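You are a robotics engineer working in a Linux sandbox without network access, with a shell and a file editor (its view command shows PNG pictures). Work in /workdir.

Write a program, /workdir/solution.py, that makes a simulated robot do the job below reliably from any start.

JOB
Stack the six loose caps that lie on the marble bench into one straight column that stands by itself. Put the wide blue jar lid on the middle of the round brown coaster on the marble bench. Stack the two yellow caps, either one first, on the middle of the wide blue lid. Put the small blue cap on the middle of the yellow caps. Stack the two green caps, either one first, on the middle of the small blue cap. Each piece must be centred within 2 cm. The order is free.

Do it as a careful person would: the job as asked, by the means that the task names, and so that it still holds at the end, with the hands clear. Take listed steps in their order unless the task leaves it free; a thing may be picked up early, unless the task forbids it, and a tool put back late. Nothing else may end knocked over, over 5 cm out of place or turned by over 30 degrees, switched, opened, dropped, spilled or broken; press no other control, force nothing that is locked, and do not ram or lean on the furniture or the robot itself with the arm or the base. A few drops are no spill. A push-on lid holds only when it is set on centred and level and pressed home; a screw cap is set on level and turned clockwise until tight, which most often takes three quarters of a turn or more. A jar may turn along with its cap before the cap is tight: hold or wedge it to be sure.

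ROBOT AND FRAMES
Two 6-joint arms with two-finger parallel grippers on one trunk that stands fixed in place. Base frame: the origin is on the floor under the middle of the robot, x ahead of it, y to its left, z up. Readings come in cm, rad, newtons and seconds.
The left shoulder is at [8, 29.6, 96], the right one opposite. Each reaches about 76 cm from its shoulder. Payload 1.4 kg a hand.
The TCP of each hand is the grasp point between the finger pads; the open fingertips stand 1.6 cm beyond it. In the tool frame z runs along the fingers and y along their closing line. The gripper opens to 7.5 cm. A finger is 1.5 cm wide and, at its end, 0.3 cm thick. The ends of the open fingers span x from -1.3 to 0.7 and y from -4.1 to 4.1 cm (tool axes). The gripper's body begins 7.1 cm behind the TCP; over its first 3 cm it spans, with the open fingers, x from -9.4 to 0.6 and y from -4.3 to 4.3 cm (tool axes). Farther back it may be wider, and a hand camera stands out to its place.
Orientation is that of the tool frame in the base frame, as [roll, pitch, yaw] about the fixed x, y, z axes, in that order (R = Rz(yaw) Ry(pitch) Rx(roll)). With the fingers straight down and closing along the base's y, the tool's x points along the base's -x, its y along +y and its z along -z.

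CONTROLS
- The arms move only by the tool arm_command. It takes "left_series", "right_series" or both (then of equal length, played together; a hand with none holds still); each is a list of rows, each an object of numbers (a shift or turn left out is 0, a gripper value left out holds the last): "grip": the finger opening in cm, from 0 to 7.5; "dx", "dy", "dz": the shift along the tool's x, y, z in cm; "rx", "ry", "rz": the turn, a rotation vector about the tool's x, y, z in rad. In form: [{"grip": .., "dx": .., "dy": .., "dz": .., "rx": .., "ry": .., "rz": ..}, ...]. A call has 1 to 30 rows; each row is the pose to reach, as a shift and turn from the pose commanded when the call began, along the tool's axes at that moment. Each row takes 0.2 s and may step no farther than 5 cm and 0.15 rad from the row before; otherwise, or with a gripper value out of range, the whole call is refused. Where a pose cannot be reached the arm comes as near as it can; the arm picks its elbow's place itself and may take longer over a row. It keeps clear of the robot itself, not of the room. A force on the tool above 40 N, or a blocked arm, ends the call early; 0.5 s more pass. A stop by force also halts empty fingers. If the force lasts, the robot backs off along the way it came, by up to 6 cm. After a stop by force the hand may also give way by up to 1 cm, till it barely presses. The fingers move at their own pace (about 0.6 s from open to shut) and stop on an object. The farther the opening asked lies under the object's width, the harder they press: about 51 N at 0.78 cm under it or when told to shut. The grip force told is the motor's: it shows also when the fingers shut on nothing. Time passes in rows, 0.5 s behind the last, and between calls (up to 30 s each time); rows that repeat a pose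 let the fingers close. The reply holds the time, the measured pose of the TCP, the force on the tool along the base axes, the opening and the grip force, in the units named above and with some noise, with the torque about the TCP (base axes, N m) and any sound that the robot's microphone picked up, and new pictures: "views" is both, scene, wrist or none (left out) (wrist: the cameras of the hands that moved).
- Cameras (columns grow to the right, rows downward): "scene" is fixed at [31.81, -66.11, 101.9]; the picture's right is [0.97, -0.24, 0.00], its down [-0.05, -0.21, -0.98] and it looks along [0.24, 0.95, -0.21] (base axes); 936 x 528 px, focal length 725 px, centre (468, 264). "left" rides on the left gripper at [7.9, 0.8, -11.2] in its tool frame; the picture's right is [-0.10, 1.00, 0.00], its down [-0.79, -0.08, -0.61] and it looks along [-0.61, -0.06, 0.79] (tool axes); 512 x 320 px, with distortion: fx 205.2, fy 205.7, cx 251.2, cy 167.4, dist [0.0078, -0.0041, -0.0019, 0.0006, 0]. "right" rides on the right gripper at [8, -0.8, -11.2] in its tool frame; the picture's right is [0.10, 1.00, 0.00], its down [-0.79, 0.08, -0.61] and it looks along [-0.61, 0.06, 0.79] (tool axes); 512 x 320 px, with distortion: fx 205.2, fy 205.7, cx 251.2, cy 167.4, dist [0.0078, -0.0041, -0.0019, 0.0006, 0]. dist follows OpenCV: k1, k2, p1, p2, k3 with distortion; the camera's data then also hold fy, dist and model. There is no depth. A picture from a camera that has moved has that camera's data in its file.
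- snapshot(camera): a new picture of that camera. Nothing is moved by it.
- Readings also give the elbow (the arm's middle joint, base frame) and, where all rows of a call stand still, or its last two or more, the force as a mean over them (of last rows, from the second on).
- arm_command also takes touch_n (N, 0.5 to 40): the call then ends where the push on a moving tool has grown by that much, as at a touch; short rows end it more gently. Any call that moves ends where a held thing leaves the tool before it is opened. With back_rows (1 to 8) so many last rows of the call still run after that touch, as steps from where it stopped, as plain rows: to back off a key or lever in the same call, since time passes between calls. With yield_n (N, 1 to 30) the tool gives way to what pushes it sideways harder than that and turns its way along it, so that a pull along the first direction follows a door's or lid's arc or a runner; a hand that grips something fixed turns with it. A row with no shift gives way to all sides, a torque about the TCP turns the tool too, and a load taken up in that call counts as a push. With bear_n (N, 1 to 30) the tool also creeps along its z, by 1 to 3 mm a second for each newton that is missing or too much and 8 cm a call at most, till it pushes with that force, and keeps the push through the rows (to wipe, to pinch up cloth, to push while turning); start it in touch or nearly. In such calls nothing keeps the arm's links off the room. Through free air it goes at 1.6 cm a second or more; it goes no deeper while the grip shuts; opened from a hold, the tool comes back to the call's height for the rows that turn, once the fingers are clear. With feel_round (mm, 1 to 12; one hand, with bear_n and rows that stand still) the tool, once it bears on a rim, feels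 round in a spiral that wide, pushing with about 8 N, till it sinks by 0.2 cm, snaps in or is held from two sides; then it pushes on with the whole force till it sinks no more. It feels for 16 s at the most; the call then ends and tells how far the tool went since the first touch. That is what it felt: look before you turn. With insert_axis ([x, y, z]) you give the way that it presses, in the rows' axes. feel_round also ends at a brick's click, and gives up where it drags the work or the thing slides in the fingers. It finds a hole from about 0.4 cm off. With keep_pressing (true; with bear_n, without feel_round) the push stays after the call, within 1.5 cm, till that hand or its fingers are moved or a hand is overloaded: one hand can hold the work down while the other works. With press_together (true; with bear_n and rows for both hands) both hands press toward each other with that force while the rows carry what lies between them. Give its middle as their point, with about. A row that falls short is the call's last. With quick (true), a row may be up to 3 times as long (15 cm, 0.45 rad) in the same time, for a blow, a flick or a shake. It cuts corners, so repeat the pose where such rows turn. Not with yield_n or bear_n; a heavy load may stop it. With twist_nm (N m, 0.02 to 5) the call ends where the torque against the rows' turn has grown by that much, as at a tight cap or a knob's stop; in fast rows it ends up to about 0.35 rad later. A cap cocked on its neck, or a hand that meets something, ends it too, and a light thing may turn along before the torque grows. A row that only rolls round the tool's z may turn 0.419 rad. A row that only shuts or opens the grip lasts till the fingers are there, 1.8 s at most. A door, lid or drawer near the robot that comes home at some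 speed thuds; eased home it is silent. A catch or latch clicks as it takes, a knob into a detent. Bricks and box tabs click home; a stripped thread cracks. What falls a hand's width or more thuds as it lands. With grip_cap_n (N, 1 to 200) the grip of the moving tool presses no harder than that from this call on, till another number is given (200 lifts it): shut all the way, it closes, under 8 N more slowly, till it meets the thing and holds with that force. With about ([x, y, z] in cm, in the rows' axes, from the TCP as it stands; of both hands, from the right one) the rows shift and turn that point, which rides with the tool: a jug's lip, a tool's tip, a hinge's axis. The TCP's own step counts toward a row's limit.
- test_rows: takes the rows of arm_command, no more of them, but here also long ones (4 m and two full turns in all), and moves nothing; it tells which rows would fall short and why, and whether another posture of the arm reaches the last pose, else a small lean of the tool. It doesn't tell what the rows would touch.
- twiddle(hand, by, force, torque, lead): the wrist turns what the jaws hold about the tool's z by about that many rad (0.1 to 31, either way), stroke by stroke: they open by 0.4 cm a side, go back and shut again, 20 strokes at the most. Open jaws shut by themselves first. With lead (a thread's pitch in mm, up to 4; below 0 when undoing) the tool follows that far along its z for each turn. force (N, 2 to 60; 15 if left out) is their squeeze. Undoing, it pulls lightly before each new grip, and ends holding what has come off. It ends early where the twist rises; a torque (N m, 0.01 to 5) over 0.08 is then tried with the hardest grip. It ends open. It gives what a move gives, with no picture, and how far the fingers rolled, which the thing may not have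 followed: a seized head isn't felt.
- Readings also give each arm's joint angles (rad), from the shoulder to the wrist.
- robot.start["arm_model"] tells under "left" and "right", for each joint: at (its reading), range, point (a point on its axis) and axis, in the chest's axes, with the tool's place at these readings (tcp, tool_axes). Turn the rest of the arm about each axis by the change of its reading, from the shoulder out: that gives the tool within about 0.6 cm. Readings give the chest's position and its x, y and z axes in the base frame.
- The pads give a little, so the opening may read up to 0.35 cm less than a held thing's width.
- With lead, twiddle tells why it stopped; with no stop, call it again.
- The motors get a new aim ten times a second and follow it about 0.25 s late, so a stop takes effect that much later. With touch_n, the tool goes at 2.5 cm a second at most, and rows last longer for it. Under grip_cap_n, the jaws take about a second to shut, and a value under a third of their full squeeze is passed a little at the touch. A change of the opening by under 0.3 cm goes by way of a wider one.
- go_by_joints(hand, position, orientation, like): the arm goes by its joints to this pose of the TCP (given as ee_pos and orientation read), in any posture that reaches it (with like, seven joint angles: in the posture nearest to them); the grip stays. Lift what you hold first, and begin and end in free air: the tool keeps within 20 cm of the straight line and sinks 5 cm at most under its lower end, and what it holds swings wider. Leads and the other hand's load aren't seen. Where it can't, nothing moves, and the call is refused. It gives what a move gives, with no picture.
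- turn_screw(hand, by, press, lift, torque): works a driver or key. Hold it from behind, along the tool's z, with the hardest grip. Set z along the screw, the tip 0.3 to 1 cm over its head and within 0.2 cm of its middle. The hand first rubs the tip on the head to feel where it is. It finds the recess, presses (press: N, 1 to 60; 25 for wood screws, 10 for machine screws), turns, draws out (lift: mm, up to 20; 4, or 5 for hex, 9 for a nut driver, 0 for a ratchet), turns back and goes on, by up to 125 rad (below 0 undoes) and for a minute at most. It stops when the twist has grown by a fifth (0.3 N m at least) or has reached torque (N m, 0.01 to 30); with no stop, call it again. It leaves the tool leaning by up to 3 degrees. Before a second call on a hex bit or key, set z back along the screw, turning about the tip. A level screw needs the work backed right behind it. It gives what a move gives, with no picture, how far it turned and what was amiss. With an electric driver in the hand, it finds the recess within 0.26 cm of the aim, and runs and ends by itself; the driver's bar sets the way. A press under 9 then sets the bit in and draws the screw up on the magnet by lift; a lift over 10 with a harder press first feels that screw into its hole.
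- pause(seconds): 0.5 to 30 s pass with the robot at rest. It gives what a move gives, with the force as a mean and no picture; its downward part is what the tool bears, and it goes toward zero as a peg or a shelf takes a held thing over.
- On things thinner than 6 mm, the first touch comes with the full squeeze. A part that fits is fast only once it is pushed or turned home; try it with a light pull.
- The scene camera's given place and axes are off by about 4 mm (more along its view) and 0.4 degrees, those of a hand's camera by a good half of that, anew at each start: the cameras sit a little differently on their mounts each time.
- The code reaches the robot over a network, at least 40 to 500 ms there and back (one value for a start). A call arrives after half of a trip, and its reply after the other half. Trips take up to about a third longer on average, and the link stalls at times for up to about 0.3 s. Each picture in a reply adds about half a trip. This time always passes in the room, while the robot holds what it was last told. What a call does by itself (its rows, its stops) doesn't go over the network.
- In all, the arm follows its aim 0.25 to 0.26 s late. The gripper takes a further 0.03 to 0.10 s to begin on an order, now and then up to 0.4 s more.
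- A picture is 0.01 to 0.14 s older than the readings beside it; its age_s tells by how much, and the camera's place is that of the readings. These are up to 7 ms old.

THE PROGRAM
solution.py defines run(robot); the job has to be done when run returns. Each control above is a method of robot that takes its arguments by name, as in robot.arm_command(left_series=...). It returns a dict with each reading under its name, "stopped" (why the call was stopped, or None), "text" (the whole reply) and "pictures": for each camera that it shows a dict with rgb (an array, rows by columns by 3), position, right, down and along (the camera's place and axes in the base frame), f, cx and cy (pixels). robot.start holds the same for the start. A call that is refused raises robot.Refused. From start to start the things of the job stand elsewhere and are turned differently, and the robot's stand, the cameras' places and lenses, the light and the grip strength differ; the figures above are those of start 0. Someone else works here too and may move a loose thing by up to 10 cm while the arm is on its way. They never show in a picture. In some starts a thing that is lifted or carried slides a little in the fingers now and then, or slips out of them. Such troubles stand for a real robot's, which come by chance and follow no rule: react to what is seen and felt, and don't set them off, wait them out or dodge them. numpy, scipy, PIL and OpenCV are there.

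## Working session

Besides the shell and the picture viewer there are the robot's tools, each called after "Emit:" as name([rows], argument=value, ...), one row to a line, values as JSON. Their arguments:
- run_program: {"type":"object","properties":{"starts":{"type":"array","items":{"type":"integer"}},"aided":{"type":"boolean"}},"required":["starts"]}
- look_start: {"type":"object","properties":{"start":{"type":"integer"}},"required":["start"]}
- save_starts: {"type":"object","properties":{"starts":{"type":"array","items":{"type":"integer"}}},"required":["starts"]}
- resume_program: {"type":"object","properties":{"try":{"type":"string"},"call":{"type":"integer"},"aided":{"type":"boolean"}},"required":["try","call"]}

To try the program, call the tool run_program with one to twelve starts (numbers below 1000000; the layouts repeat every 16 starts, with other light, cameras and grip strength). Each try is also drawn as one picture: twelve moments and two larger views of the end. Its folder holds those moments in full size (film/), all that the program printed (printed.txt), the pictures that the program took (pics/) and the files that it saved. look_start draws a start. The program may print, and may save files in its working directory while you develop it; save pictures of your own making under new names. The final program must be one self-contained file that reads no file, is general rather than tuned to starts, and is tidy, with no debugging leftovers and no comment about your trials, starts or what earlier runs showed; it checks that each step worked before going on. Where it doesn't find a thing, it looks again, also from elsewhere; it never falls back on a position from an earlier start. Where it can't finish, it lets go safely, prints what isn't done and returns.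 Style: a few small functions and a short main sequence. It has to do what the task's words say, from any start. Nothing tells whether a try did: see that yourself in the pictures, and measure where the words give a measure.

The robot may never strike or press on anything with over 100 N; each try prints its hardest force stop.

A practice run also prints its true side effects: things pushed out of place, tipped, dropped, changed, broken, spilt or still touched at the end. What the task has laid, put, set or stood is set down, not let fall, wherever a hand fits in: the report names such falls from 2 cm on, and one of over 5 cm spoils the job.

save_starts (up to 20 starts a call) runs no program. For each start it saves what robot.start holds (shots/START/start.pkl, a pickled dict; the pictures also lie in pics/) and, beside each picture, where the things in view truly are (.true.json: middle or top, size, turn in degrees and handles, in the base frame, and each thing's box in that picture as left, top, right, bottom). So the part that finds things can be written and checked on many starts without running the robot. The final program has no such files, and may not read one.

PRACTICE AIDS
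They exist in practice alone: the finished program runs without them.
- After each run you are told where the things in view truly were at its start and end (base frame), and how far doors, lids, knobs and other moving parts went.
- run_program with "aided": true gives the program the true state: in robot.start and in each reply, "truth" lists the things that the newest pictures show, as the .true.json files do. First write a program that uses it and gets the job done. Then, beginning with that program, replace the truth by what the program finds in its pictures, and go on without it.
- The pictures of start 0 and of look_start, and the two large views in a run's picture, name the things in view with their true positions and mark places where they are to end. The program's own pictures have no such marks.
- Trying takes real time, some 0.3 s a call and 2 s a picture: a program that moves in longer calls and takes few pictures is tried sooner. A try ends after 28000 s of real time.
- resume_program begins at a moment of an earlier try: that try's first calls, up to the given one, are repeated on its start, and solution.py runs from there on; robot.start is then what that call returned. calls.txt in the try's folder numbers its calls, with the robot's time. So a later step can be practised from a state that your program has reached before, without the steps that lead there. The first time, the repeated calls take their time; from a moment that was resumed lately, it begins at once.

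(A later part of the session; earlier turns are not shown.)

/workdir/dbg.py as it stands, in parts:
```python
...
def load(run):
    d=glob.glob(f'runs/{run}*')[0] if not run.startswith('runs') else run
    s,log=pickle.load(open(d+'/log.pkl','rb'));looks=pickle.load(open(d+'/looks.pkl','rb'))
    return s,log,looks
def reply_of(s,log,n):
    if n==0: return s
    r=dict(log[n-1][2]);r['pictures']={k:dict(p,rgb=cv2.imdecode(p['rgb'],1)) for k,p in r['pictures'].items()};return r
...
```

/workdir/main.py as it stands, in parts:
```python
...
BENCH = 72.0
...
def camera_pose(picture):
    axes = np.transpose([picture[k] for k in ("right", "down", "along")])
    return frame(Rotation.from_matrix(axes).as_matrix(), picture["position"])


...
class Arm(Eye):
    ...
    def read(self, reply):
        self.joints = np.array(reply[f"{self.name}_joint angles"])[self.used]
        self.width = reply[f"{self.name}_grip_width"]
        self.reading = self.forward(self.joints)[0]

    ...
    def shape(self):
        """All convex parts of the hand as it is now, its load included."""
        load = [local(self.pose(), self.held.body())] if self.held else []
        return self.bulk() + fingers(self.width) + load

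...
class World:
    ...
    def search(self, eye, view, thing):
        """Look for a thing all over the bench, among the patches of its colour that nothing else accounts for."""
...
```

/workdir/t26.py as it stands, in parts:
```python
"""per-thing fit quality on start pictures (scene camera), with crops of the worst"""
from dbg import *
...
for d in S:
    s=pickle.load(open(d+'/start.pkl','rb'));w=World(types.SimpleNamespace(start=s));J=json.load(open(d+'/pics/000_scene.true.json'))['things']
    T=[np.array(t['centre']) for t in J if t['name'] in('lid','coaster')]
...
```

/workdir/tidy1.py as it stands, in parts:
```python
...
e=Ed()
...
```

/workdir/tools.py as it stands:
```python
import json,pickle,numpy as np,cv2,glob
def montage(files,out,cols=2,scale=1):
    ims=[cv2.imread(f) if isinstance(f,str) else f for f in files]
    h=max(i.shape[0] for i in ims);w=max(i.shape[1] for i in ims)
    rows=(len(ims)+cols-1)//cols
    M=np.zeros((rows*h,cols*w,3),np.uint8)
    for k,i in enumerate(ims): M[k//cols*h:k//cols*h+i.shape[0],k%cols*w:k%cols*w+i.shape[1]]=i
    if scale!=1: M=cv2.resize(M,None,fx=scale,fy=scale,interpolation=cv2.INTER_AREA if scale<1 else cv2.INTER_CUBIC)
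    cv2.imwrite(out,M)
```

Emit:
run_program(starts=[3007,3012,3013,3014,3015,3016,3017,3018,3019,3020,3021,3022])

```text
start 3007: the program ran to its end; ended at 228 s after 232 calls; force stops 0; side effects: none; picture: runs/024_start3007/film.png
truly, at the start (base frame, cm): lid middle [43.0, 15.0, 73.3], turned -90.0 degrees; coaster middle [53.8, -2.0, 72.3], turned 103.0 degrees; lid middle [55.0, 15.0, 72.6], turned -90.0 degrees; lid middle [40.0, 4.0, 72.6], turned -90.0 degrees; lid middle [55.0, -15.0, 72.6], turned -90.0 degrees; lid middle [40.0, -7.0, 72.5], turned -90.0 degrees; lid middle [45.0, -15.0, 72.5], turned -90.0 degrees
truly, at the end (base frame, cm): lid middle [53.9, -2.2, 73.9], turned -102.0 degrees; coaster middle [53.8, -2.0, 72.3], turned 103.0 degrees; lid middle [54.1, -2.4, 77.1], turned -107.0 degrees; lid middle [54.0, -2.3, 75.8], turned -105.0 degrees; lid middle [54.1, -2.4, 78.4], turned -78.0 degrees; lid middle [54.2, -2.4, 79.6], turned -94.0 degrees; lid middle [54.2, -2.4, 80.7], turned -81.0 degrees
truly, parts that move: top chest drawer slides from 0 (shut) to 343 (open) mm: 0 at the start, 0 to 0 on the way, 0 at the end; middle chest drawer slides from 0 (shut) to 343 (open) mm: 0 at the start, 0 to 0 on the way, 0 at the end
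The six caps stand in one column on the coaster.

start 3012: the program ran to its end; ended at 211 s after 222 calls; force stops 0; side effects: none; picture: runs/024_start3012/film.png
truly, at the start (base frame, cm): lid middle [48.0, 15.0, 73.3], turned -90.0 degrees; coaster middle [68.1, 3.7, 72.3], turned -90.0 degrees; lid middle [60.0, 15.0, 72.6], turned -90.0 degrees; lid middle [45.0, 4.0, 72.6], turned -90.0 degrees; lid middle [60.0, -15.0, 72.6], turned -90.0 degrees; lid middle [45.0, -7.0, 72.5], turned -90.0 degrees; lid middle [50.0, -15.0, 72.5], turned -90.0 degrees
truly, at the end (base frame, cm): lid middle [67.8, 3.3, 73.9], turned -94.0 degrees; coaster middle [68.1, 3.7, 72.3], turned -90.0 degrees; lid middle [67.8, 3.3, 75.8], turned -99.0 degrees; lid middle [67.9, 3.3, 77.1], turned -80.0 degrees; lid middle [67.9, 3.4, 78.4], turned -77.0 degrees; lid middle [67.9, 3.5, 79.6], turned -70.0 degrees; lid middle [68.0, 3.6, 80.7], turned -68.0 degrees
truly, parts that move: top chest drawer slides from 0 (shut) to 343 (open) mm: 0 at the start, 0 to 0 on the way, 0 at the end; middle chest drawer slides from 0 (shut) to 343 (open) mm: 0 at the start, 0 to 0 on the way, 0 at the end; left low cupboard door turns from 0 (shut) to 108 (open) degrees: 0 at the start, 0 to 0 on the way, 0 at the end
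The six caps stand in one column on the coaster.

start 3013: the program ran to its end; ended at 229 s after 211 calls; force stops 0; side effects: none; picture: runs/024_start3013/film.png
truly, at the start (base frame, cm): lid middle [48.0, 15.0, 73.3], turned -90.0 degrees; coaster middle [65.6, -1.1, 72.3], turned -116.0 degrees; lid middle [60.0, 15.0, 72.6], turned -90.0 degrees; lid middle [45.0, 4.0, 72.6], turned -90.0 degrees; lid middle [60.0, -15.0, 72.6], turned -90.0 degrees; lid middle [45.0, -7.0, 72.5], turned -90.0 degrees; lid middle [50.0, -15.0, 72.5], turned -90.0 degrees
truly, at the end (base frame, cm): lid middle [65.5, -1.0, 73.9], turned -111.0 degrees; coaster middle [65.6, -1.1, 72.3], turned -116.0 degrees; lid middle [65.5, -1.0, 75.8], turned -103.0 degrees; lid middle [65.6, -1.2, 77.1], turned -105.0 degrees; lid middle [65.4, -1.1, 78.4], turned -79.0 degrees; lid middle [65.4, -1.2, 80.7], turned -95.0 degrees; lid middle [65.5, -1.1, 79.6], turned -79.0 degrees
truly, parts that move: top chest drawer slides from 0 (shut) to 343 (open) mm: 0 at the start, 0 to 0 on the way, 0 at the end
The six caps stand in one column on the coaster.

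start 3014: the program ran to its end; ended at 279 s after 259 calls; force stops 0; side effects: none; picture: runs/024_start3014/film.png
truly, at the start (base frame, cm): lid middle [48.0, 15.0, 73.3], turned -90.0 degrees; coaster middle [69.1, -3.6, 72.3], turned -166.0 degrees; lid middle [60.0, 15.0, 72.6], turned -90.0 degrees; lid middle [45.0, 4.0, 72.6], turned -90.0 degrees; lid middle [60.0, -15.0, 72.6], turned -90.0 degrees; lid middle [45.0, -7.0, 72.5], turned -90.0 degrees; lid middle [50.0, -15.0, 72.5], turned -90.0 degrees
truly, at the end (base frame, cm): lid middle [69.3, -3.9, 73.9], turned -114.0 degrees; coaster middle [69.1, -3.6, 72.3], turned -166.0 degrees; lid middle [69.3, -3.8, 75.8], turned -125.0 degrees; lid middle [69.5, -3.8, 77.1], turned -109.0 degrees; lid middle [69.5, -3.8, 78.4], turned -83.0 degrees; lid middle [69.6, -3.8, 80.7], turned -98.0 degrees; lid middle [69.6, -3.7, 79.6], turned -86.0 degrees
truly, parts that move: top chest drawer slides from 0 (shut) to 343 (open) mm: 0 at the start, 0 to 0 on the way, 0 at the end
The six caps stand in one column on the coaster.

start 3015: the program ran to its end; ended at 245 s after 216 calls; force stops 0; side effects: none; picture: runs/024_start3015/film.png
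truly, at the start (base frame, cm): lid middle [48.0, 10.0, 73.3], turned -90.0 degrees; coaster middle [68.9, -5.7, 72.3], turned -114.0 degrees; lid middle [60.0, 10.0, 72.6], turned -90.0 degrees; lid middle [45.0, -1.0, 72.6], turned -90.0 degrees; lid middle [60.0, -20.0, 72.6], turned -90.0 degrees; lid middle [45.0, -12.0, 72.5], turned -90.0 degrees; lid middle [50.0, -20.0, 72.5], turned -90.0 degrees
truly, at the end (base frame, cm): lid middle [68.9, -5.5, 73.9], turned -112.0 degrees; coaster middle [68.9, -5.7, 72.3], turned -114.0 degrees; lid middle [68.9, -5.5, 75.8], turned -117.0 degrees; lid middle [69.0, -5.7, 77.1], turned -105.0 degrees; lid middle [69.1, -5.6, 78.4], turned -79.0 degrees; lid middle [69.0, -5.7, 80.7], turned -94.0 degrees; lid middle [69.0, -5.5, 79.6], turned -81.0 degrees
truly, parts that move: top chest drawer slides from 0 (shut) to 343 (open) mm: 0 at the start, 0 to 0 on the way, 0 at the end; left low cupboard door turns from 0 (shut) to 108 (open) degrees: 0 at the start, 0 to 0 on the way, 0 at the end
The six caps stand in one column on the coaster.

start 3016: the program ran to its end; ended at 275 s after 222 calls; force stops 0; side effects: none; picture: runs/024_start3016/film.png
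truly, at the start (base frame, cm): lid middle [43.0, 15.0, 73.3], turned -90.0 degrees; coaster middle [52.8, -3.3, 72.3], turned 15.0 degrees; lid middle [55.0, 15.0, 72.6], turned -90.0 degrees; lid middle [40.0, 4.0, 72.6], turned -90.0 degrees; lid middle [55.0, -15.0, 72.6], turned -90.0 degrees; lid middle [40.0, -7.0, 72.5], turned -90.0 degrees; lid middle [45.0, -15.0, 72.5], turned -90.0 degrees
truly, at the end (base frame, cm): lid middle [52.8, -3.4, 73.9], turned -107.0 degrees; coaster middle [52.8, -3.3, 72.3], turned 15.0 degrees; lid middle [52.9, -3.3, 77.1], turned -113.0 degrees; lid middle [52.9, -3.2, 75.8], turned -105.0 degrees; lid middle [52.7, -3.3, 78.4], turned -77.0 degrees; lid middle [53.1, -3.3, 79.6], turned -94.0 degrees; lid middle [53.1, -3.1, 80.7], turned -81.0 degrees
truly, parts that move: top chest drawer slides from 0 (shut) to 343 (open) mm: 0 at the start, 0 to 0 on the way, 0 at the end; middle chest drawer slides from 0 (shut) to 343 (open) mm: 0 at the start, 0 to 0 on the way, 0 at the end
The six caps stand in one column on the coaster.

start 3017: the program ran to its end; ended at 209 s after 207 calls; force stops 0; side effects: none; picture: runs/024_start3017/film.png
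truly, at the start (base frame, cm): lid middle [43.0, 15.0, 73.3], turned -90.0 degrees; coaster middle [60.5, -0.1, 72.3], turned 168.0 degrees; lid middle [55.0, 15.0, 72.6], turned -90.0 degrees; lid middle [40.0, 4.0, 72.6], turned -90.0 degrees; lid middle [55.0, -15.0, 72.6], turned -90.0 degrees; lid middle [40.0, -7.0, 72.5], turned -90.0 degrees; lid middle [45.0, -15.0, 72.5], turned -90.0 degrees
truly, at the end (base frame, cm): lid middle [60.4, 0.0, 73.9], turned -112.0 degrees; coaster middle [60.5, -0.1, 72.3], turned 168.0 degrees; lid middle [60.4, -0.2, 75.8], turned -102.0 degrees; lid middle [60.3, -0.2, 77.1], turned -82.0 degrees; lid middle [60.2, -0.1, 78.4], turned -78.0 degrees; lid middle [60.2, -0.2, 80.7], turned -95.0 degrees; lid middle [60.2, -0.2, 79.6], turned -82.0 degrees
truly, parts that move: left low cupboard door turns from 0 (shut) to 108 (open) degrees: 0 at the start, 0 to 0 on the way, 0 at the end; top chest drawer slides from 0 (shut) to 343 (open) mm: 0 at the start, 0 to 0 on the way, 0 at the end
The six caps stand in one column on the coaster.

start 3018: the program ran to its end; ended at 259 s after 215 calls; force stops 0; side effects: none; picture: runs/024_start3018/film.png
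truly, at the start (base frame, cm): lid middle [48.0, 10.0, 73.3], turned -90.0 degrees; coaster middle [60.9, -5.4, 72.3], turned 80.0 degrees; lid middle [60.0, 10.0, 72.6], turned -90.0 degrees; lid middle [45.0, -1.0, 72.6], turned -90.0 degrees; lid middle [60.0, -20.0, 72.6], turned -90.0 degrees; lid middle [45.0, -12.0, 72.5], turned -90.0 degrees; lid middle [50.0, -20.0, 72.5], turned -90.0 degrees
truly, at the end (base frame, cm): lid middle [60.7, -5.4, 73.9], turned -109.0 degrees; coaster middle [60.9, -5.4, 72.3], turned 80.0 degrees; lid middle [60.7, -5.4, 75.8], turned -103.0 degrees; lid middle [60.8, -5.5, 77.1], turned -102.0 degrees; lid middle [60.9, -5.3, 78.4], turned -76.0 degrees; lid middle [60.8, -5.5, 79.6], turned -91.0 degrees; lid middle [60.9, -5.3, 80.7], turned -78.0 degrees
truly, parts that move: top chest drawer slides from 0 (shut) to 343 (open) mm: 0 at the start, 0 to 0 on the way, 0 at the end
The six caps stand in one column on the coaster.

start 3019: the program ran to its end; ended at 192 s after 207 calls; force stops 0; side effects: none; picture: runs/024_start3019/film.png
truly, at the start (base frame, cm): lid middle [43.0, 10.0, 73.3], turned -90.0 degrees; coaster middle [53.1, -3.4, 72.3], turned 125.0 degrees; lid middle [55.0, 10.0, 72.6], turned -90.0 degrees; lid middle [40.0, -1.0, 72.6], turned -90.0 degrees; lid middle [55.0, -20.0, 72.6], turned -90.0 degrees; lid middle [40.0, -12.0, 72.5], turned -90.0 degrees; lid middle [45.0, -20.0, 72.5], turned -90.0 degrees
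truly, at the end (base frame, cm): lid middle [53.1, -3.3, 73.9], turned -108.0 degrees; coaster middle [53.1, -3.4, 72.3], turned 125.0 degrees; lid middle [53.2, -3.1, 77.1], turned -103.0 degrees; lid middle [53.3, -3.1, 75.8], turned -102.0 degrees; lid middle [53.3, -3.0, 78.4], turned -72.0 degrees; lid middle [53.3, -3.0, 79.6], turned -88.0 degrees; lid middle [53.2, -3.0, 80.7], turned -74.0 degrees
truly, parts that move: top chest drawer slides from 0 (shut) to 343 (open) mm: 0 at the start, 0 to 0 on the way, 0 at the end; middle chest drawer slides from 0 (shut) to 343 (open) mm: 0 at the start, 0 to 0 on the way, 0 at the end
The six caps stand in one column on the coaster.

start 3020: the program ran to its end; ended at 206 s after 217 calls; force stops 0; side effects: none; picture: runs/024_start3020/film.png
truly, at the start (base frame, cm): lid middle [48.0, 20.0, 73.3], turned -90.0 degrees; coaster middle [70.4, 4.7, 72.3], turned -34.0 degrees; lid middle [60.0, 20.0, 72.6], turned -90.0 degrees; lid middle [45.0, 9.0, 72.6], turned -90.0 degrees; lid middle [60.0, -10.0, 72.6], turned -90.0 degrees; lid middle [45.0, -2.0, 72.5], turned -90.0 degrees; lid middle [50.0, -10.0, 72.5], turned -90.0 degrees
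truly, at the end (base frame, cm): lid middle [70.5, 4.6, 73.9], turned -98.0 degrees; coaster middle [70.4, 4.7, 72.3], turned -34.0 degrees; lid middle [70.3, 4.5, 75.8], turned -102.0 degrees; lid middle [70.4, 4.6, 77.1], turned -84.0 degrees; lid middle [70.3, 4.7, 78.4], turned -75.0 degrees; lid middle [70.4, 4.7, 80.7], turned -72.0 degrees; lid middle [70.1, 4.8, 79.6], turned -69.0 degrees
truly, parts that move: top chest drawer slides from 0 (shut) to 343 (open) mm: 0 at the start, 0 to 0 on the way, 0 at the end; middle chest drawer slides from 0 (shut) to 343 (open) mm: 0 at the start, 0 to 0 on the way, 0 at the end; left low cupboard door turns from 0 (shut) to 108 (open) degrees: 0 at the start, 0 to 0 on the way, 0 at the end
The six caps stand in one column on the coaster.

start 3021: the program ran to its end; ended at 264 s after 208 calls; force stops 0; side effects: none; picture: runs/024_start3021/film.png
truly, at the start (base frame, cm): lid middle [48.0, 20.0, 73.3], turned -90.0 degrees; coaster middle [60.6, 0.3, 72.3], turned -173.0 degrees; lid middle [60.0, 20.0, 72.6], turned -90.0 degrees; lid middle [45.0, 9.0, 72.6], turned -90.0 degrees; lid middle [60.0, -10.0, 72.6], turned -90.0 degrees; lid middle [45.0, -2.0, 72.5], turned -90.0 degrees; lid middle [50.0, -10.0, 72.5], turned -90.0 degrees
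truly, at the end (base frame, cm): lid middle [60.5, 0.1, 73.9], turned -105.0 degrees; coaster middle [60.6, 0.3, 72.3], turned -173.0 degrees; lid middle [60.7, 0.0, 77.1], turned -108.0 degrees; lid middle [60.7, 0.1, 75.8], turned -90.0 degrees; lid middle [60.8, 0.1, 78.4], turned -81.0 degrees; lid middle [60.8, 0.0, 80.7], turned -97.0 degrees; lid middle [60.6, 0.2, 79.6], turned -86.0 degrees
truly, parts that move: top chest drawer slides from 0 (shut) to 343 (open) mm: 0 at the start, 0 to 0 on the way, 0 at the end; middle chest drawer slides from 0 (shut) to 343 (open) mm: 0 at the start, 0 to 0 on the way, 0 at the end
The six caps stand in one column on the coaster.

start 3022: the program ran to its end; ended at 280 s after 267 calls; force stops 0; side effects: none; picture: runs/024_start3022/film.png
truly, at the start (base frame, cm): lid middle [53.0, 10.0, 73.3], turned -90.0 degrees; coaster middle [72.2, -8.4, 72.3], turned 18.0 degrees; lid middle [65.0, 10.0, 72.6], turned -90.0 degrees; lid middle [50.0, -1.0, 72.6], turned -90.0 degrees; lid middle [65.0, -20.0, 72.6], turned -90.0 degrees; lid middle [50.0, -12.0, 72.5], turned -90.0 degrees; lid middle [55.0, -20.0, 72.5], turned -90.0 degrees
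truly, at the end (base frame, cm): lid middle [72.3, -8.4, 73.9], turned -113.0 degrees; coaster middle [72.2, -8.4, 72.3], turned 18.0 degrees; lid middle [72.3, -8.6, 75.8], turned -113.0 degrees; lid middle [72.3, -8.6, 77.1], turned -106.0 degrees; lid middle [72.3, -8.6, 78.4], turned -82.0 degrees; lid middle [72.3, -8.6, 80.7], turned -94.0 degrees; lid middle [72.2, -8.5, 79.6], turned -83.0 degrees
truly, parts that move: top chest drawer slides from 0 (shut) to 343 (open) mm: 0 at the start, 0 to 0 on the way, 0 at the end; left low cupboard door turns from 0 (shut) to 108 (open) degrees: 0 at the start, 0 to 0 on the way, 0 at the end
the coaster is not where it was; looking again
the green cap is not where it was; looking again
The six caps stand in one column on the coaster.
```

```bash
cd /workdir && grep -B7 -A9 MISHAP runs/024_start3022/trace.txt | cut -c1-200; cat > t36.py <<'EOF'
import glob,re,sys,collections
for f in sorted(sum([glob.glob(f'runs/{a}*/trace.txt') for a in sys.argv[1:]],[])):
    T=open(f).read();looks=re.findall(r'look#(\d+) (\w+) (\S+)',T)
    odd=[f'{n}{e[0]}:{c}' for n,e,c in looks if re.search('[a-z!]',c)]
    tries=[len(re.findall('mv#',b)) for b in re.split('PICK|SET',T)[1:]]
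    print(f.split('/')[1],'moves',tries,len(odd),odd[:5],re.findall(r'found \w',T[T.index('PICK'):]))
EOF
python t36.py 024
```

```text
  look#12 right CL.YBGG [ 46.65 -12.09  90.61]   
  look#14 right CLYYBGG [ 46.43 -12.19  84.58]   
CAL right [-0.96  4.41  2.04] [ 0.   -0.14 -0.16  1.28  0.03 -0.83] mount [  8.07  -0.71 -11.29]
PICK #14 t=25.2 wide blue lid [52.57 10.08 73.3 ] right tilt 52 swing 0
    grip#16 7.5 -> 7.51
  look#17 scene !LYYB!g    
  look#18 right !LY..!. [50.42  7.91 78.07]   
MISHAP 18 the coaster is not where it was
RECOVER 18
    grip#19 7.5 -> 7.51
  look#22 right !LY..!. [49.2   6.74 80.28]   
  look#23 scene !LYYB!g    
  look#27 scene !LYYB!g    
  look#28 left CLYYBGG [47.37  1.55 91.92]   
MAP 1 C[71.63 -8.12 72.29] L[52.45 10.05 73.3 ] Y[64.42 10.11 72.65] Y[49.52 -0.98 72.65] B[ 64.58 -19.86  72.65] G[ 54.66 -19.97  72.55] G[ 49.62 -12.01  72.55]
PICK #28 t=46.0 wide blue lid [52.45 10.05 73.3 ] right tilt 55 swing 0
    grip#32 7.5 -> 7.51
--
  look#78 scene CL^YBgg  load [ 0.39 -0.    1.39] pitch 37  
SET #78 [61.62  8.09 72.65] tilt 37 swing 0
  look#80 scene CL^YBgg  load [0.38 0.01 1.39] pitch 37  
  look#81 left CL^YBG. [58.83  9.13 77.45] load [0.36 0.   1.42] pitch 37  
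    mv#82 miss [-2. -1. -3.] q3 1.28
  look#83 left CL^.B.. [60.04  8.79 76.75] load [ 0.36 -0.    1.41] pitch 37  
  look#84 scene CL^YBg!  load [ 0.37 -0.01  1.41] pitch 37  
MISHAP 84 the green cap is not where it was
RECOVER 84
  look#87 left CL^YBG! [58.35  9.36 79.01] load [ 0.36 -0.    1.41] pitch 37  
  look#88 scene CL^YBg!  load [ 0.36 -0.    1.41] pitch 37  
SET #88 [57.62  8.09 72.65] tilt 37 swing -0
  look#90 scene CL~YBg!  load [ 0.36 -0.    1.41] pitch 37  
  look#91 left C.^YBGG [54.96  9.37 77.29] load [ 0.37 -0.01  1.4 ] pitch 37  
    mv#92 miss [-0.  1.  0.] q3 1.54
  look#93 left C.^YBGG [56.04  8.82 76.39] load [ 0.36 -0.01  1.4 ] pitch 37  
  look#94 scene CL~YBgg  load [ 0.36 -0.01  1.4 ] pitch 37  
024_start3007 moves [3, 3, 3, 3, 3, 3, 3, 7, 3, 3, 3, 7] 3 ['136s:CLYy~G.', '160s:CLY.BGg', '228s:CLY.BGg'] []
024_start3012 moves [3, 3, 3, 7, 3, 3, 3, 3, 3, 3, 3, 3] 0 [] []
024_start3013 moves [3, 3, 3, 3, 3, 3, 3, 3, 3, 3, 3, 3] 0 [] []
024_start3014 moves [3, 3, 3, 3, 3, 3, 3, 3, 3, 3, 3, 11, 3, 3] 0 [] []
024_start3015 moves [3, 3, 3, 3, 3, 3, 3, 7, 3, 3, 3, 3] 0 [] []
024_start3016 moves [3, 3, 3, 7, 3, 3, 3, 3, 3, 3, 3, 3] 0 [] []
024_start3017 moves [3, 3, 3, 3, 3, 3, 3, 3, 3, 3, 3, 3] 0 [] []
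024_start3018 moves [3, 3, 3, 3, 3, 3, 3, 3, 3, 3, 7, 3] 0 [] []
024_start3019 moves [3, 3, 3, 3, 3, 3, 3, 3, 3, 3, 3, 3] 0 [] []
024_start3020 moves [3, 3, 3, 3, 3, 3, 3, 3, 3, 7, 3, 3] 0 [] []
024_start3021 moves [3, 3, 3, 3, 3, 3, 3, 3, 3, 3, 3, 3] 0 [] []
024_start3022 moves [0, 3, 3, 3, 1, 3, 3, 3, 3, 3, 3, 3, 3, 3, 3, 3] 52 ['0s:!LY!B!!', '6l:CLYYbGG', '17s:!LYYB!g', '18r:!LY..!.', '22r:!LY..!.'] []
```

```bash
cd /workdir && python dbg.py 024_start3022 17 84 2>&1 | cut -c1-160; grep -c . runs/024_start3022/trace.txt; tail -32 runs/024_start3022/trace.txt | grep -v mv# | cut -c1-150
```

```text
look 17 scene
    wide blue lid guess [52.57 10.08 73.3 ] fit-guess [-0.39  0.56 -0.38] vis 0.83 agr 1.00 reach 0 depth 1.009
    coaster guess [71.79 -8.1  72.3 ] fit-guess [0. 0. 0.] vis 1.00 agr 0.00 reach 0 depth 1.000
    coaster guess [71.79 -8.1  72.3 ] fit-guess [-0.22  0.06  0.38] vis 1.00 agr 0.00 reach 7 depth 1.000
    small blue cap guess [ 64.64 -19.81  72.65] fit-guess [-0.15  0.13 -0.17] vis 1.00 agr 1.00 reach 0 depth 1.004
    yellow cap guess [64.54 10.13 72.65] fit-guess [-0.35  0.62 -0.43] vis 1.00 agr 0.91 reach 0 depth 1.010
    yellow cap guess [49.6  -0.96 72.65] fit-guess [-0.43  0.53 -0.39] vis 1.00 agr 0.95 reach 0 depth 1.009
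    green cap guess [ 54.71 -19.92  72.55] fit-guess [0.65 0.96 0.24] vis 1.00 agr 0.20 reach 0 depth 1.001
    green cap guess [ 54.71 -19.92  72.55] fit-guess [0.82 0.95 0.46] vis 1.00 agr 0.22 reach 7 depth 0.998
    green cap guess [ 49.69 -11.95  72.55] fit-guess [-0.74  0.64 -0.63] vis 1.00 agr 0.34 reach 0 depth 1.015
    green cap guess [ 49.69 -11.95  72.55] fit-guess [ 1.38  1.14 -0.62] vis 1.00 agr 0.23 reach 6 depth 1.002
    green cap guess [28.68 32.25 72.55] fit-guess [ 1.18  0.44 -1.  ] vis 0.00 agr 0.00 reach 6 depth 1.000
    green cap guess [42.91 13.04 72.55] fit-guess [-0.38 -0.5  -0.14] vis 0.31 agr 0.00 reach 7 depth 1.000
    green cap guess [ 46.9  -14.74  72.55] fit-guess [-0.14  0.02  0.64] vis 1.00 agr 0.09 reach 9 depth 0.997
    green cap guess [ 54.   -21.98  72.55] fit-guess [ 0.39 -0.38 -0.95] vis 1.00 agr 0.16 reach 11 depth 1.000
    green cap guess [28.68 32.25 72.55] fit-guess [ 1.18  0.44 -1.  ] vis 0.00 agr 0.00 reach 6 depth 1.000
    green cap guess [42.91 13.04 72.55] fit-guess [-0.38 -0.5  -0.14] vis 0.31 agr 0.00 reach 7 depth 1.000
    green cap guess [ 47.05 -14.68  72.55] fit-guess [-0.24 -0.07  0.69] vis 1.00 agr 0.09 reach 9 depth 0.997
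    green cap guess [ 54.   -21.98  72.55] fit-guess [ 0.39 -0.38 -0.95] vis 1.00 agr 0.16 reach 11 depth 1.000
  -> !XXXX!-
look 84 scene
    wide blue lid guess [71.79 -8.18 73.88] fit-guess [ 0.12 -0.21  0.17] vis 1.00 agr 0.97 reach 0 depth 0.996
    coaster guess [71.58 -7.99 72.32] fit-guess [-1.01  1.57 -1.49] vis 0.72 agr 0.67 reach 0 depth 1.034
    small blue cap guess [ 64.53 -19.87  72.63] fit-guess [ 0.17 -0.18  0.23] vis 1.00 agr 0.98 reach 0 depth 0.995
    yellow cap guess [49.39 -0.82 72.65] fit-guess [-0.46  0.47 -0.42] vis 1.00 agr 0.53 reach 0 depth 1.009
    green cap guess [ 54.46 -19.97  72.56] fit-guess [0. 0. 0.] vis 1.00 agr 0.00 reach 0 depth 1.000
    green cap guess [ 54.46 -19.97  72.56] fit-guess [-0.47 -0.02  0.6 ] vis 1.00 agr 0.00 reach 6 depth 1.000
    green cap guess [ 49.46 -11.93  72.55] fit-guess [-0.01 -0.02  0.01] vis 1.00 agr 0.23 reach 0 depth 1.000
    green cap guess [ 49.46 -11.93  72.55] fit-guess [ 0.4  -0.21 -0.78] vis 1.00 agr 0.09 reach 6 depth 1.000
    yellow cap guess [60.57  8.58 75.41] fit-guess [-1.18  1.71 -1.25] vis 1.00 agr 0.64 reach 0 depth 1.028
    green cap guess [ 32.14 -42.07  72.55] fit-guess [-0.97 -1.13  0.46] vis 1.00 agr 0.11 reach 11 depth 0.996
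    green cap guess [ 32.14 -42.07  72.55] fit-guess [-0.97 -1.13  0.46] vis 1.00 agr 0.11 reach 11 depth 0.996
  -> XX^XX-!
235
MAP 6 C[71.57 -8.05 72.33] L[71.74 -8.18 73.84] Y[71.7  -8.37 75.86] Y[71.76 -8.36 77.13] B[71.78 -8.31 78.42] G[71.69 -8.31 79.63] G[ 49.4  -11.97  7
PICK #233 t=245.0 green cap [ 49.4  -11.97  72.56] right tilt 52 swing 0
    grip#235 5.0 -> 5.03
  look#236 scene CLY..GG    
  look#237 right CL...GG [ 46.64 -13.26  77.48]   
  look#239 right CL...GG [ 47.61 -12.73  75.99]   
  look#241 right C.....G [ 48.02 -12.53  74.6 ]   
  look#243 right C.....G [ 48.52 -12.32  73.76]   
    grip#244 0.0 -> 2.65
  look#246 right CL....^ [ 48.4  -12.41  75.79] load [ 0.4 -0.   1.5] pitch 52  
  look#247 scene CLY..G^  load [ 0.42 -0.    1.45] pitch 52  
SET #247 [71.76 -8.34 80.75] tilt 55 swing 0
  look#249 scene CLY..G^  load [ 0.4  -0.    1.47] pitch 52  
  look#250 right .LY.BG^ [68.88 -9.   85.71] load [ 0.4  -0.    1.46] pitch 52  
  look#252 right .LY.BG^ [69.81 -8.95 84.41] load [ 0.4  -0.    1.44] pitch 52  
  look#253 scene CLY..G^  load [0.39 0.   1.45] pitch 52  
  look#255 right .LY.BG^ [70.45 -8.77 83.13] load [ 0.39 -0.01  1.46] pitch 52  
  look#256 scene CLY..G^  load [ 0.39 -0.    1.46] pitch 52  
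  look#258 right .LY.BG^ [70.8  -8.7  82.14] load [ 0.39 -0.    1.46] pitch 52  
  look#259 scene CLY..G~  load [ 0.39 -0.    1.46] pitch 52  
    grip#260 5.0 -> 5.03
  look#263 scene CLY..GG    
  look#264 right .LY.BGG [67.84 -9.62 86.5 ]   
MAP 7 C[71.61 -8.01 72.32] L[71.8  -8.2  73.84] Y[71.76 -8.36 75.86] Y[71.82 -8.36 77.13] B[71.82 -8.32 78.42] G[71.73 -8.3  79.64] G[71.79 -8.38 80.7
  look#267 scene CLY..GG    
END 279.5 cpu 13
```

View /workdir/v/a.png

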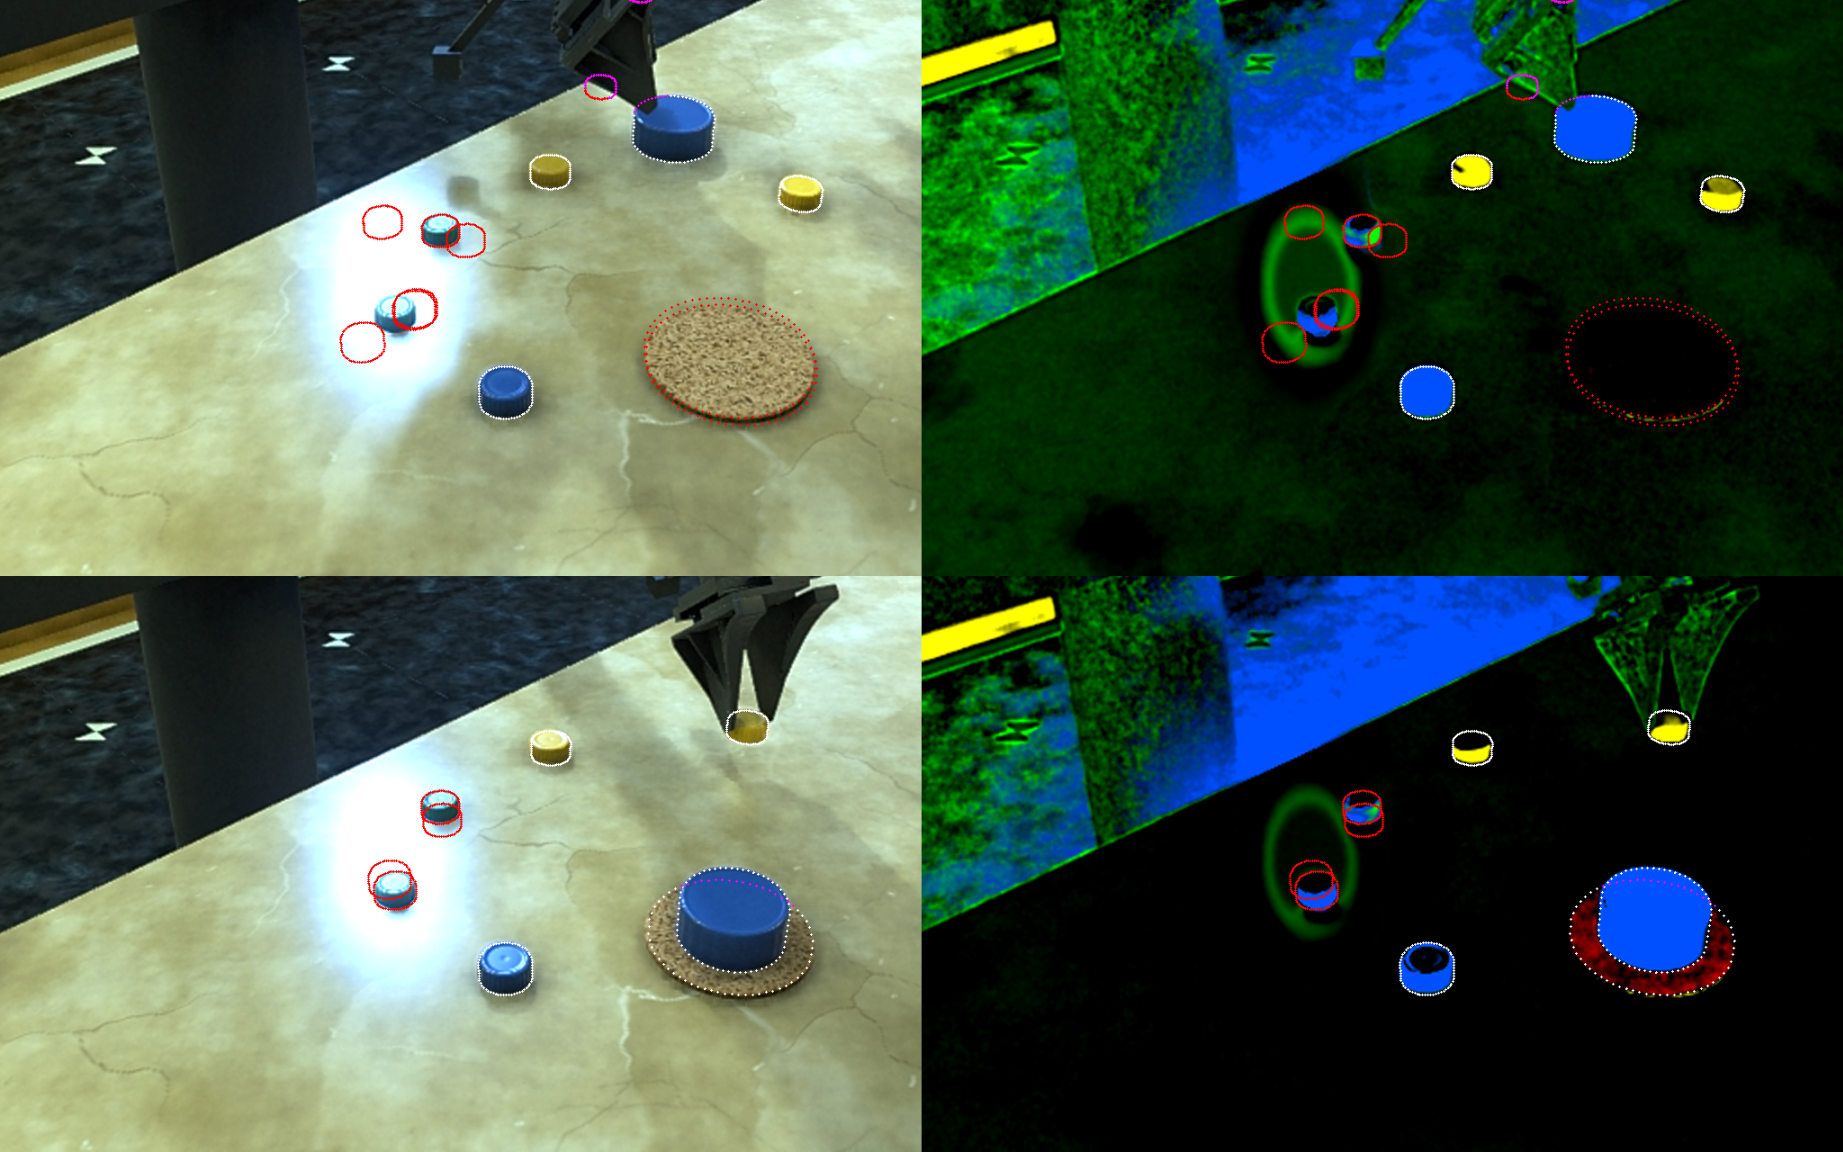

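View /workdir/runs/024_start3022/pics/000_scene.png

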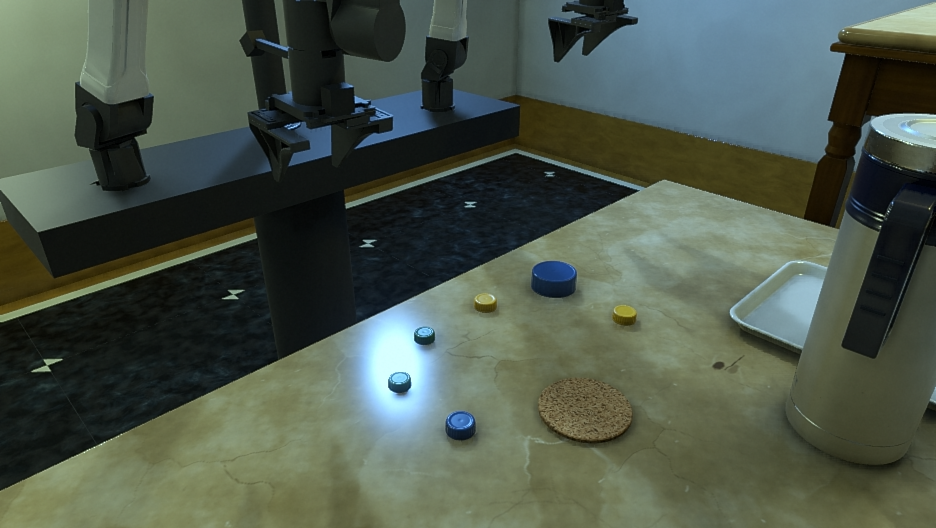

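```bash
cd /workdir && cat t26.py; cat t27.py; cat > t37.py <<'EOF'
from dbg import *
def refs(p):
    rgb=p['rgb'].astype(np.float32);log=np.log(cv2.GaussianBlur(rgb,(0,0),.8)+6)
    red,blue,light=log[...,0]-log[...,1],log[...,2]-log[...,1],log.max(2)
    m=(abs(red-.13)<.12)&(abs(blue+.42)<.2)&(light>4.3)
    old=[np.median(x[m]) if m.any() else np.nan for x in(red,blue,light)]
    P=camera_pose(p);v,u=np.mgrid[:rgb.shape[0],:rgb.shape[1]]
    rays=np.dstack([(u-p['cx'])/p['f'],(v-p['cy'])/p['f'],np.ones(u.shape)])@P[:3,:3].T
    h=P[:3,3]+rays*(BENCH-P[2,3])/np.minimum(rays[...,2:],-.01)
    g=(abs(h[...,0]-60)<20)&(abs(h[...,1])<30);g2=g&(light>4.0)
    new=[np.median(x[g2]) if g2.any() else np.nan for x in(red,blue,light)]
    return np.r_[old,m.mean(),new,g2.mean(),g.mean()]
R=[];N=[]
for d in sorted(glob.glob('shots/*')):
    s=pickle.load(open(d+'/start.pkl','rb'))
    for c,p in s['pictures'].items(): R.append(refs(p));N.append((d,c,0))
for d in sorted(glob.glob('runs/02[1-4]*')+glob.glob('runs/01[34]*')):
    s,log,looks=load(d)
    for L in looks[::9]:
        R.append(refs(reply_of(s,log,L['n'])['pictures'][L['eye']]));N.append((d,L['eye'],L['n']))
R=np.array(R);pickle.dump((R,N),open('refs.pkl','wb'))
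for cam in('scene','wrist','wrist0'):
    k=np.array([(c=='scene')==(cam=='scene') and (cam=='scene' or (n==0)==(cam=='wrist0')) for _,c,n in N]);print(cam,k.sum())
    print(' new  pct',*[np.nanpercentile(R[k,j],[0,1,10,50,90,99,100]) for j in(4,5,6,7)],sep='\n    ')
    print(' diff pct',*[np.nanpercentile(R[k,j]-R[k,j-4],[0,1,10,50,90,99,100]) for j in(4,5,6)],sep='\n    ');print(' old share',np.percentile(R[k,3],[0,1,10,50]))
EOF
python t37.py
```

```text
"""per-thing fit quality on start pictures (scene camera), with crops of the worst"""
from dbg import *
import os
KN=[LID,COASTER,YELLOW,YELLOW,BLUE,GREEN,GREEN];R=[];bad=[]
S=[f'shots/{i}' for i in sorted(map(int,os.listdir('shots')))]
for d in S:
    s=pickle.load(open(d+'/start.pkl','rb'));w=World(types.SimpleNamespace(start=s));J=json.load(open(d+'/pics/000_scene.true.json'))['things']
    T=[np.array(t['centre']) for t in J if t['name'] in('lid','coaster')]
    w.take_in(w.scene,s);c=code(w);err=max(min(apart(t.centre,p) for p,k in zip(T,KN) if k is t.kind) for t in w.standing())
    if '!' in c or err>2.5: bad.append(f'{d[6:]}:{c}:{err:.1f}')
    v=w.scene.view(s);v.hands=np.maximum(*(v.cover([apply(a.pose(),p) for p in a.shape()],4) for a in w.arms))
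    for p,k in zip(T,KN):
        t=min((t for t in w.things if t.kind is k),key=lambda t:apart(t.centre,p));g=t.centre if apart(t.centre,p)<2.5 else p
        f=find(v,k,g,3,w.hidden(v,t,g),8)
        if f.visible>.5:
            c=np.int32(v.project(f.centre)[0]);r=int(max(24,k.radius*v.focal[0]/v.depth(f.centre)*1.3));cut=lambda im:cv2.resize(cv2.copyMakeBorder(im,200,200,200,200,0)[c[1]+200-r:c[1]+200+r,c[0]+200-r:c[0]+200+r],(130,130),interpolation=cv2.INTER_CUBIC)
            im=np.vstack([cut(np.uint8(v.rgb[...,::-1])),cut(maps(v))]);cv2.putText(im,f'{d[6:]} {f.agreeing:.2f}',(2,12),0,.45,(0,0,255));R.append((f.agreeing,k.name,im))
print(len(S),bad)
for k in set(KN): a=np.array([r[0] for r in R if r[1]==k.name]);print(k.name,len(a),np.percentile(a,[0,1,5,20,50]))
R.sort(key=lambda r:r[0]);montage([r[2] for r in R[:36]],'v/a.png',12,1)
"""worst wrist fits at close range over logged runs"""
from replay import *
from multiprocessing import Pool
def job(run):
    cv2.setNumThreads(1);R=[];of=main.find;cur={}
    def f(view,kind,guess,spread,hidden,reach,up=UP):
        r=of(view,kind,guess,spread,hidden,reach,up)
        if cur['eye']!='scene' and view.depth(guess)<21 and r.visible>.45 and spread!=3 and np.hypot(*local(view.pose,guess)[:2])<7 and tuple(guess) not in cur['done']:
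            cur['done'].add(tuple(guess));im=None
            if r.agreeing<.8:
                c=np.int32(view.project(guess)[0]);q=int(kind.radius*view.focal[0]/view.depth(guess)*1.35);cut=lambda im:cv2.resize(cv2.copyMakeBorder(im,200,200,200,200,0)[c[1]+200-q:c[1]+200+q,c[0]+200-q:c[0]+200+q],(130,130),interpolation=cv2.INTER_CUBIC)[::-1,::-1].copy()
                im=np.vstack([cut(np.uint8(view.rgb[...,::-1])),cut(maps(view))]);cv2.putText(im,f"{run[6:8]}:{run[14:]}:{cur['n']} {r.agreeing:.2f}",(2,142),0,.42,(255,255,255))
            R.append((r.agreeing,kind.name,im,run))
        return r
    def hook(w,eye,L,r): cur.update(eye=eye.name,n=L['n'],done=set());w.take_in(eye,r)
    main.find=f
    try: w,odd=replay(run,False,268 if run.endswith('013_start48') else 200 if run.endswith('016_start50') else 9999,hook)
    finally: main.find=of
    return R,[run[5:]+':'+o[:70] for o in odd if not o.startswith(('6l','0s')) and ('!' in o or '[' in o)][:3]
if __name__=='__main__':
    with Pool(2) as p: X=p.map(job,sorted(glob.glob('runs/'+sys.argv[1])))
    R=sum((x[0] for x in X),[]);print(*[x[1] for x in X if x[1]],sep='\n')
    for k in set(KN): a=np.array([r[0] for r in R if r[1]==k.name]);print(k.name,len(a),np.percentile(a,[0,1,5,20,50]))
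    R.sort(key=lambda r:r[0]);cnt={};T=[]
    for r in R:
        cnt[r[3],r[1]]=cnt.get((r[3],r[1]),0)+1
        if cnt[r[3],r[1]]<2 and r[2] is not None: T.append(r[2])
    montage(T[:36],'v/a.png',12,1)
scene 497
 new  pct
    [-0.09 -0.09  0.1   0.14  0.17  0.2   0.27]
    [-0.5  -0.47 -0.44 -0.4  -0.35 -0.22 -0.21]
    [4.75 4.78 4.88 4.98 5.08 5.17 5.19]
    [0.08 0.09 0.14 0.19 0.22 0.24 0.25]
 diff pct
    [-0.16 -0.13 -0.    0.01  0.02  0.04  0.05]
    [-0.15 -0.11 -0.06 -0.03  0.    0.14  0.27]
    [-0.07 -0.04  0.    0.04  0.08  0.34  0.45]
 old share [0.   0.01 0.31 0.41]
wrist 479
 new  pct
    [-0.03 -0.01  0.1   0.13  0.18  0.23  0.27]
    [-0.53 -0.5  -0.47 -0.4  -0.34 -0.29 -0.26]
    [4.52 4.57 4.74 4.9  5.08 5.26 5.3 ]
    [0.08 0.1  0.19 0.34 0.48 0.59 0.65]
 diff pct
    [-0.1  -0.04 -0.    0.    0.01  0.03  0.03]
    [-0.1  -0.07 -0.04 -0.01  0.    0.08  0.12]
    [-0.17 -0.15 -0.06 -0.01  0.03  0.19  0.24]
 old share [0.05 0.13 0.34 0.48]
wrist0 192
 new  pct
    [0.04 0.05 0.09 0.13 0.16 0.19 0.22]
    [-0.48 -0.46 -0.44 -0.39 -0.35 -0.31 -0.29]
    [4.74 4.8  4.89 5.   5.13 5.29 5.35]
    [0.09 0.09 0.1  0.14 0.21 0.25 0.27]
 diff pct
    [-0.02 -0.02 -0.01 -0.    0.    0.01  0.01]
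    [-0.02 -0.02 -0.01  0.01  0.03  0.04  0.04]
    [-0.13 -0.12 -0.07 -0.03 -0.    0.01  0.02]
 old share [0.18 0.18 0.22 0.38]
```

```bash
cd /workdir && echo BEFORE && python t26.py && timeout 500 python t27.py '024*'
```

```text
BEFORE
96 ['5:XXX!XXX:0.5', '1009:!XXXXXX:0.9', '1015:XXX!XXX:0.5', '1023:XXX!XXX:0.3', '1031:XXX!XXX:0.7', '1034:XXX!XXX:0.7', '1044:XXXXXX!:0.5', '1055:XXXXXXX:2.5', '1057:XXXXXX!:0.1', '1059:XXX!XXX:0.7', '1068:XXXXXX!:1.8', '1070:!XX!!XX:1.4', '1077:XXX!XXX:0.6', '1079:XXX!XXX:0.8']
green cap 192 [0.31 0.49 0.81 0.91 0.97]
wide blue lid 96 [0.78 0.9  0.92 0.97 1.  ]
yellow cap 192 [0.   0.49 0.67 0.92 0.97]
coaster 96 [0.59 0.62 0.7  0.78 0.86]
small blue cap 96 [0.48 0.81 0.89 0.95 0.98]
["024_start3012:8l:XXXXXXX['coaster[67.96  3.48 72.3 ]', 'small blue cap[ 59.86 -15.22"]
["024_start3017:8l:X.XXXXX['small blue cap[ 55.19 -15.09  72.65]', 'green cap[ 45.22 -"]
["024_start3022:8l:XXXXXXX['coaster[71.69 -8.11 72.3 ]', 'green cap[ 54.9  -20.14  72.", '024_start3022:17s:!XXXX!-', '024_start3022:18r:!XX..!.']
small blue cap 183 [0.89 0.91 0.94 0.98 1.  ]
green cap 348 [0.73 0.78 0.84 0.93 0.98]
coaster 95 [0.57 0.67 0.68 0.77 0.85]
yellow cap 429 [0.55 0.66 0.75 0.93 1.  ]
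wide blue lid 224 [0.69 0.72 0.83 0.91 0.97]
```

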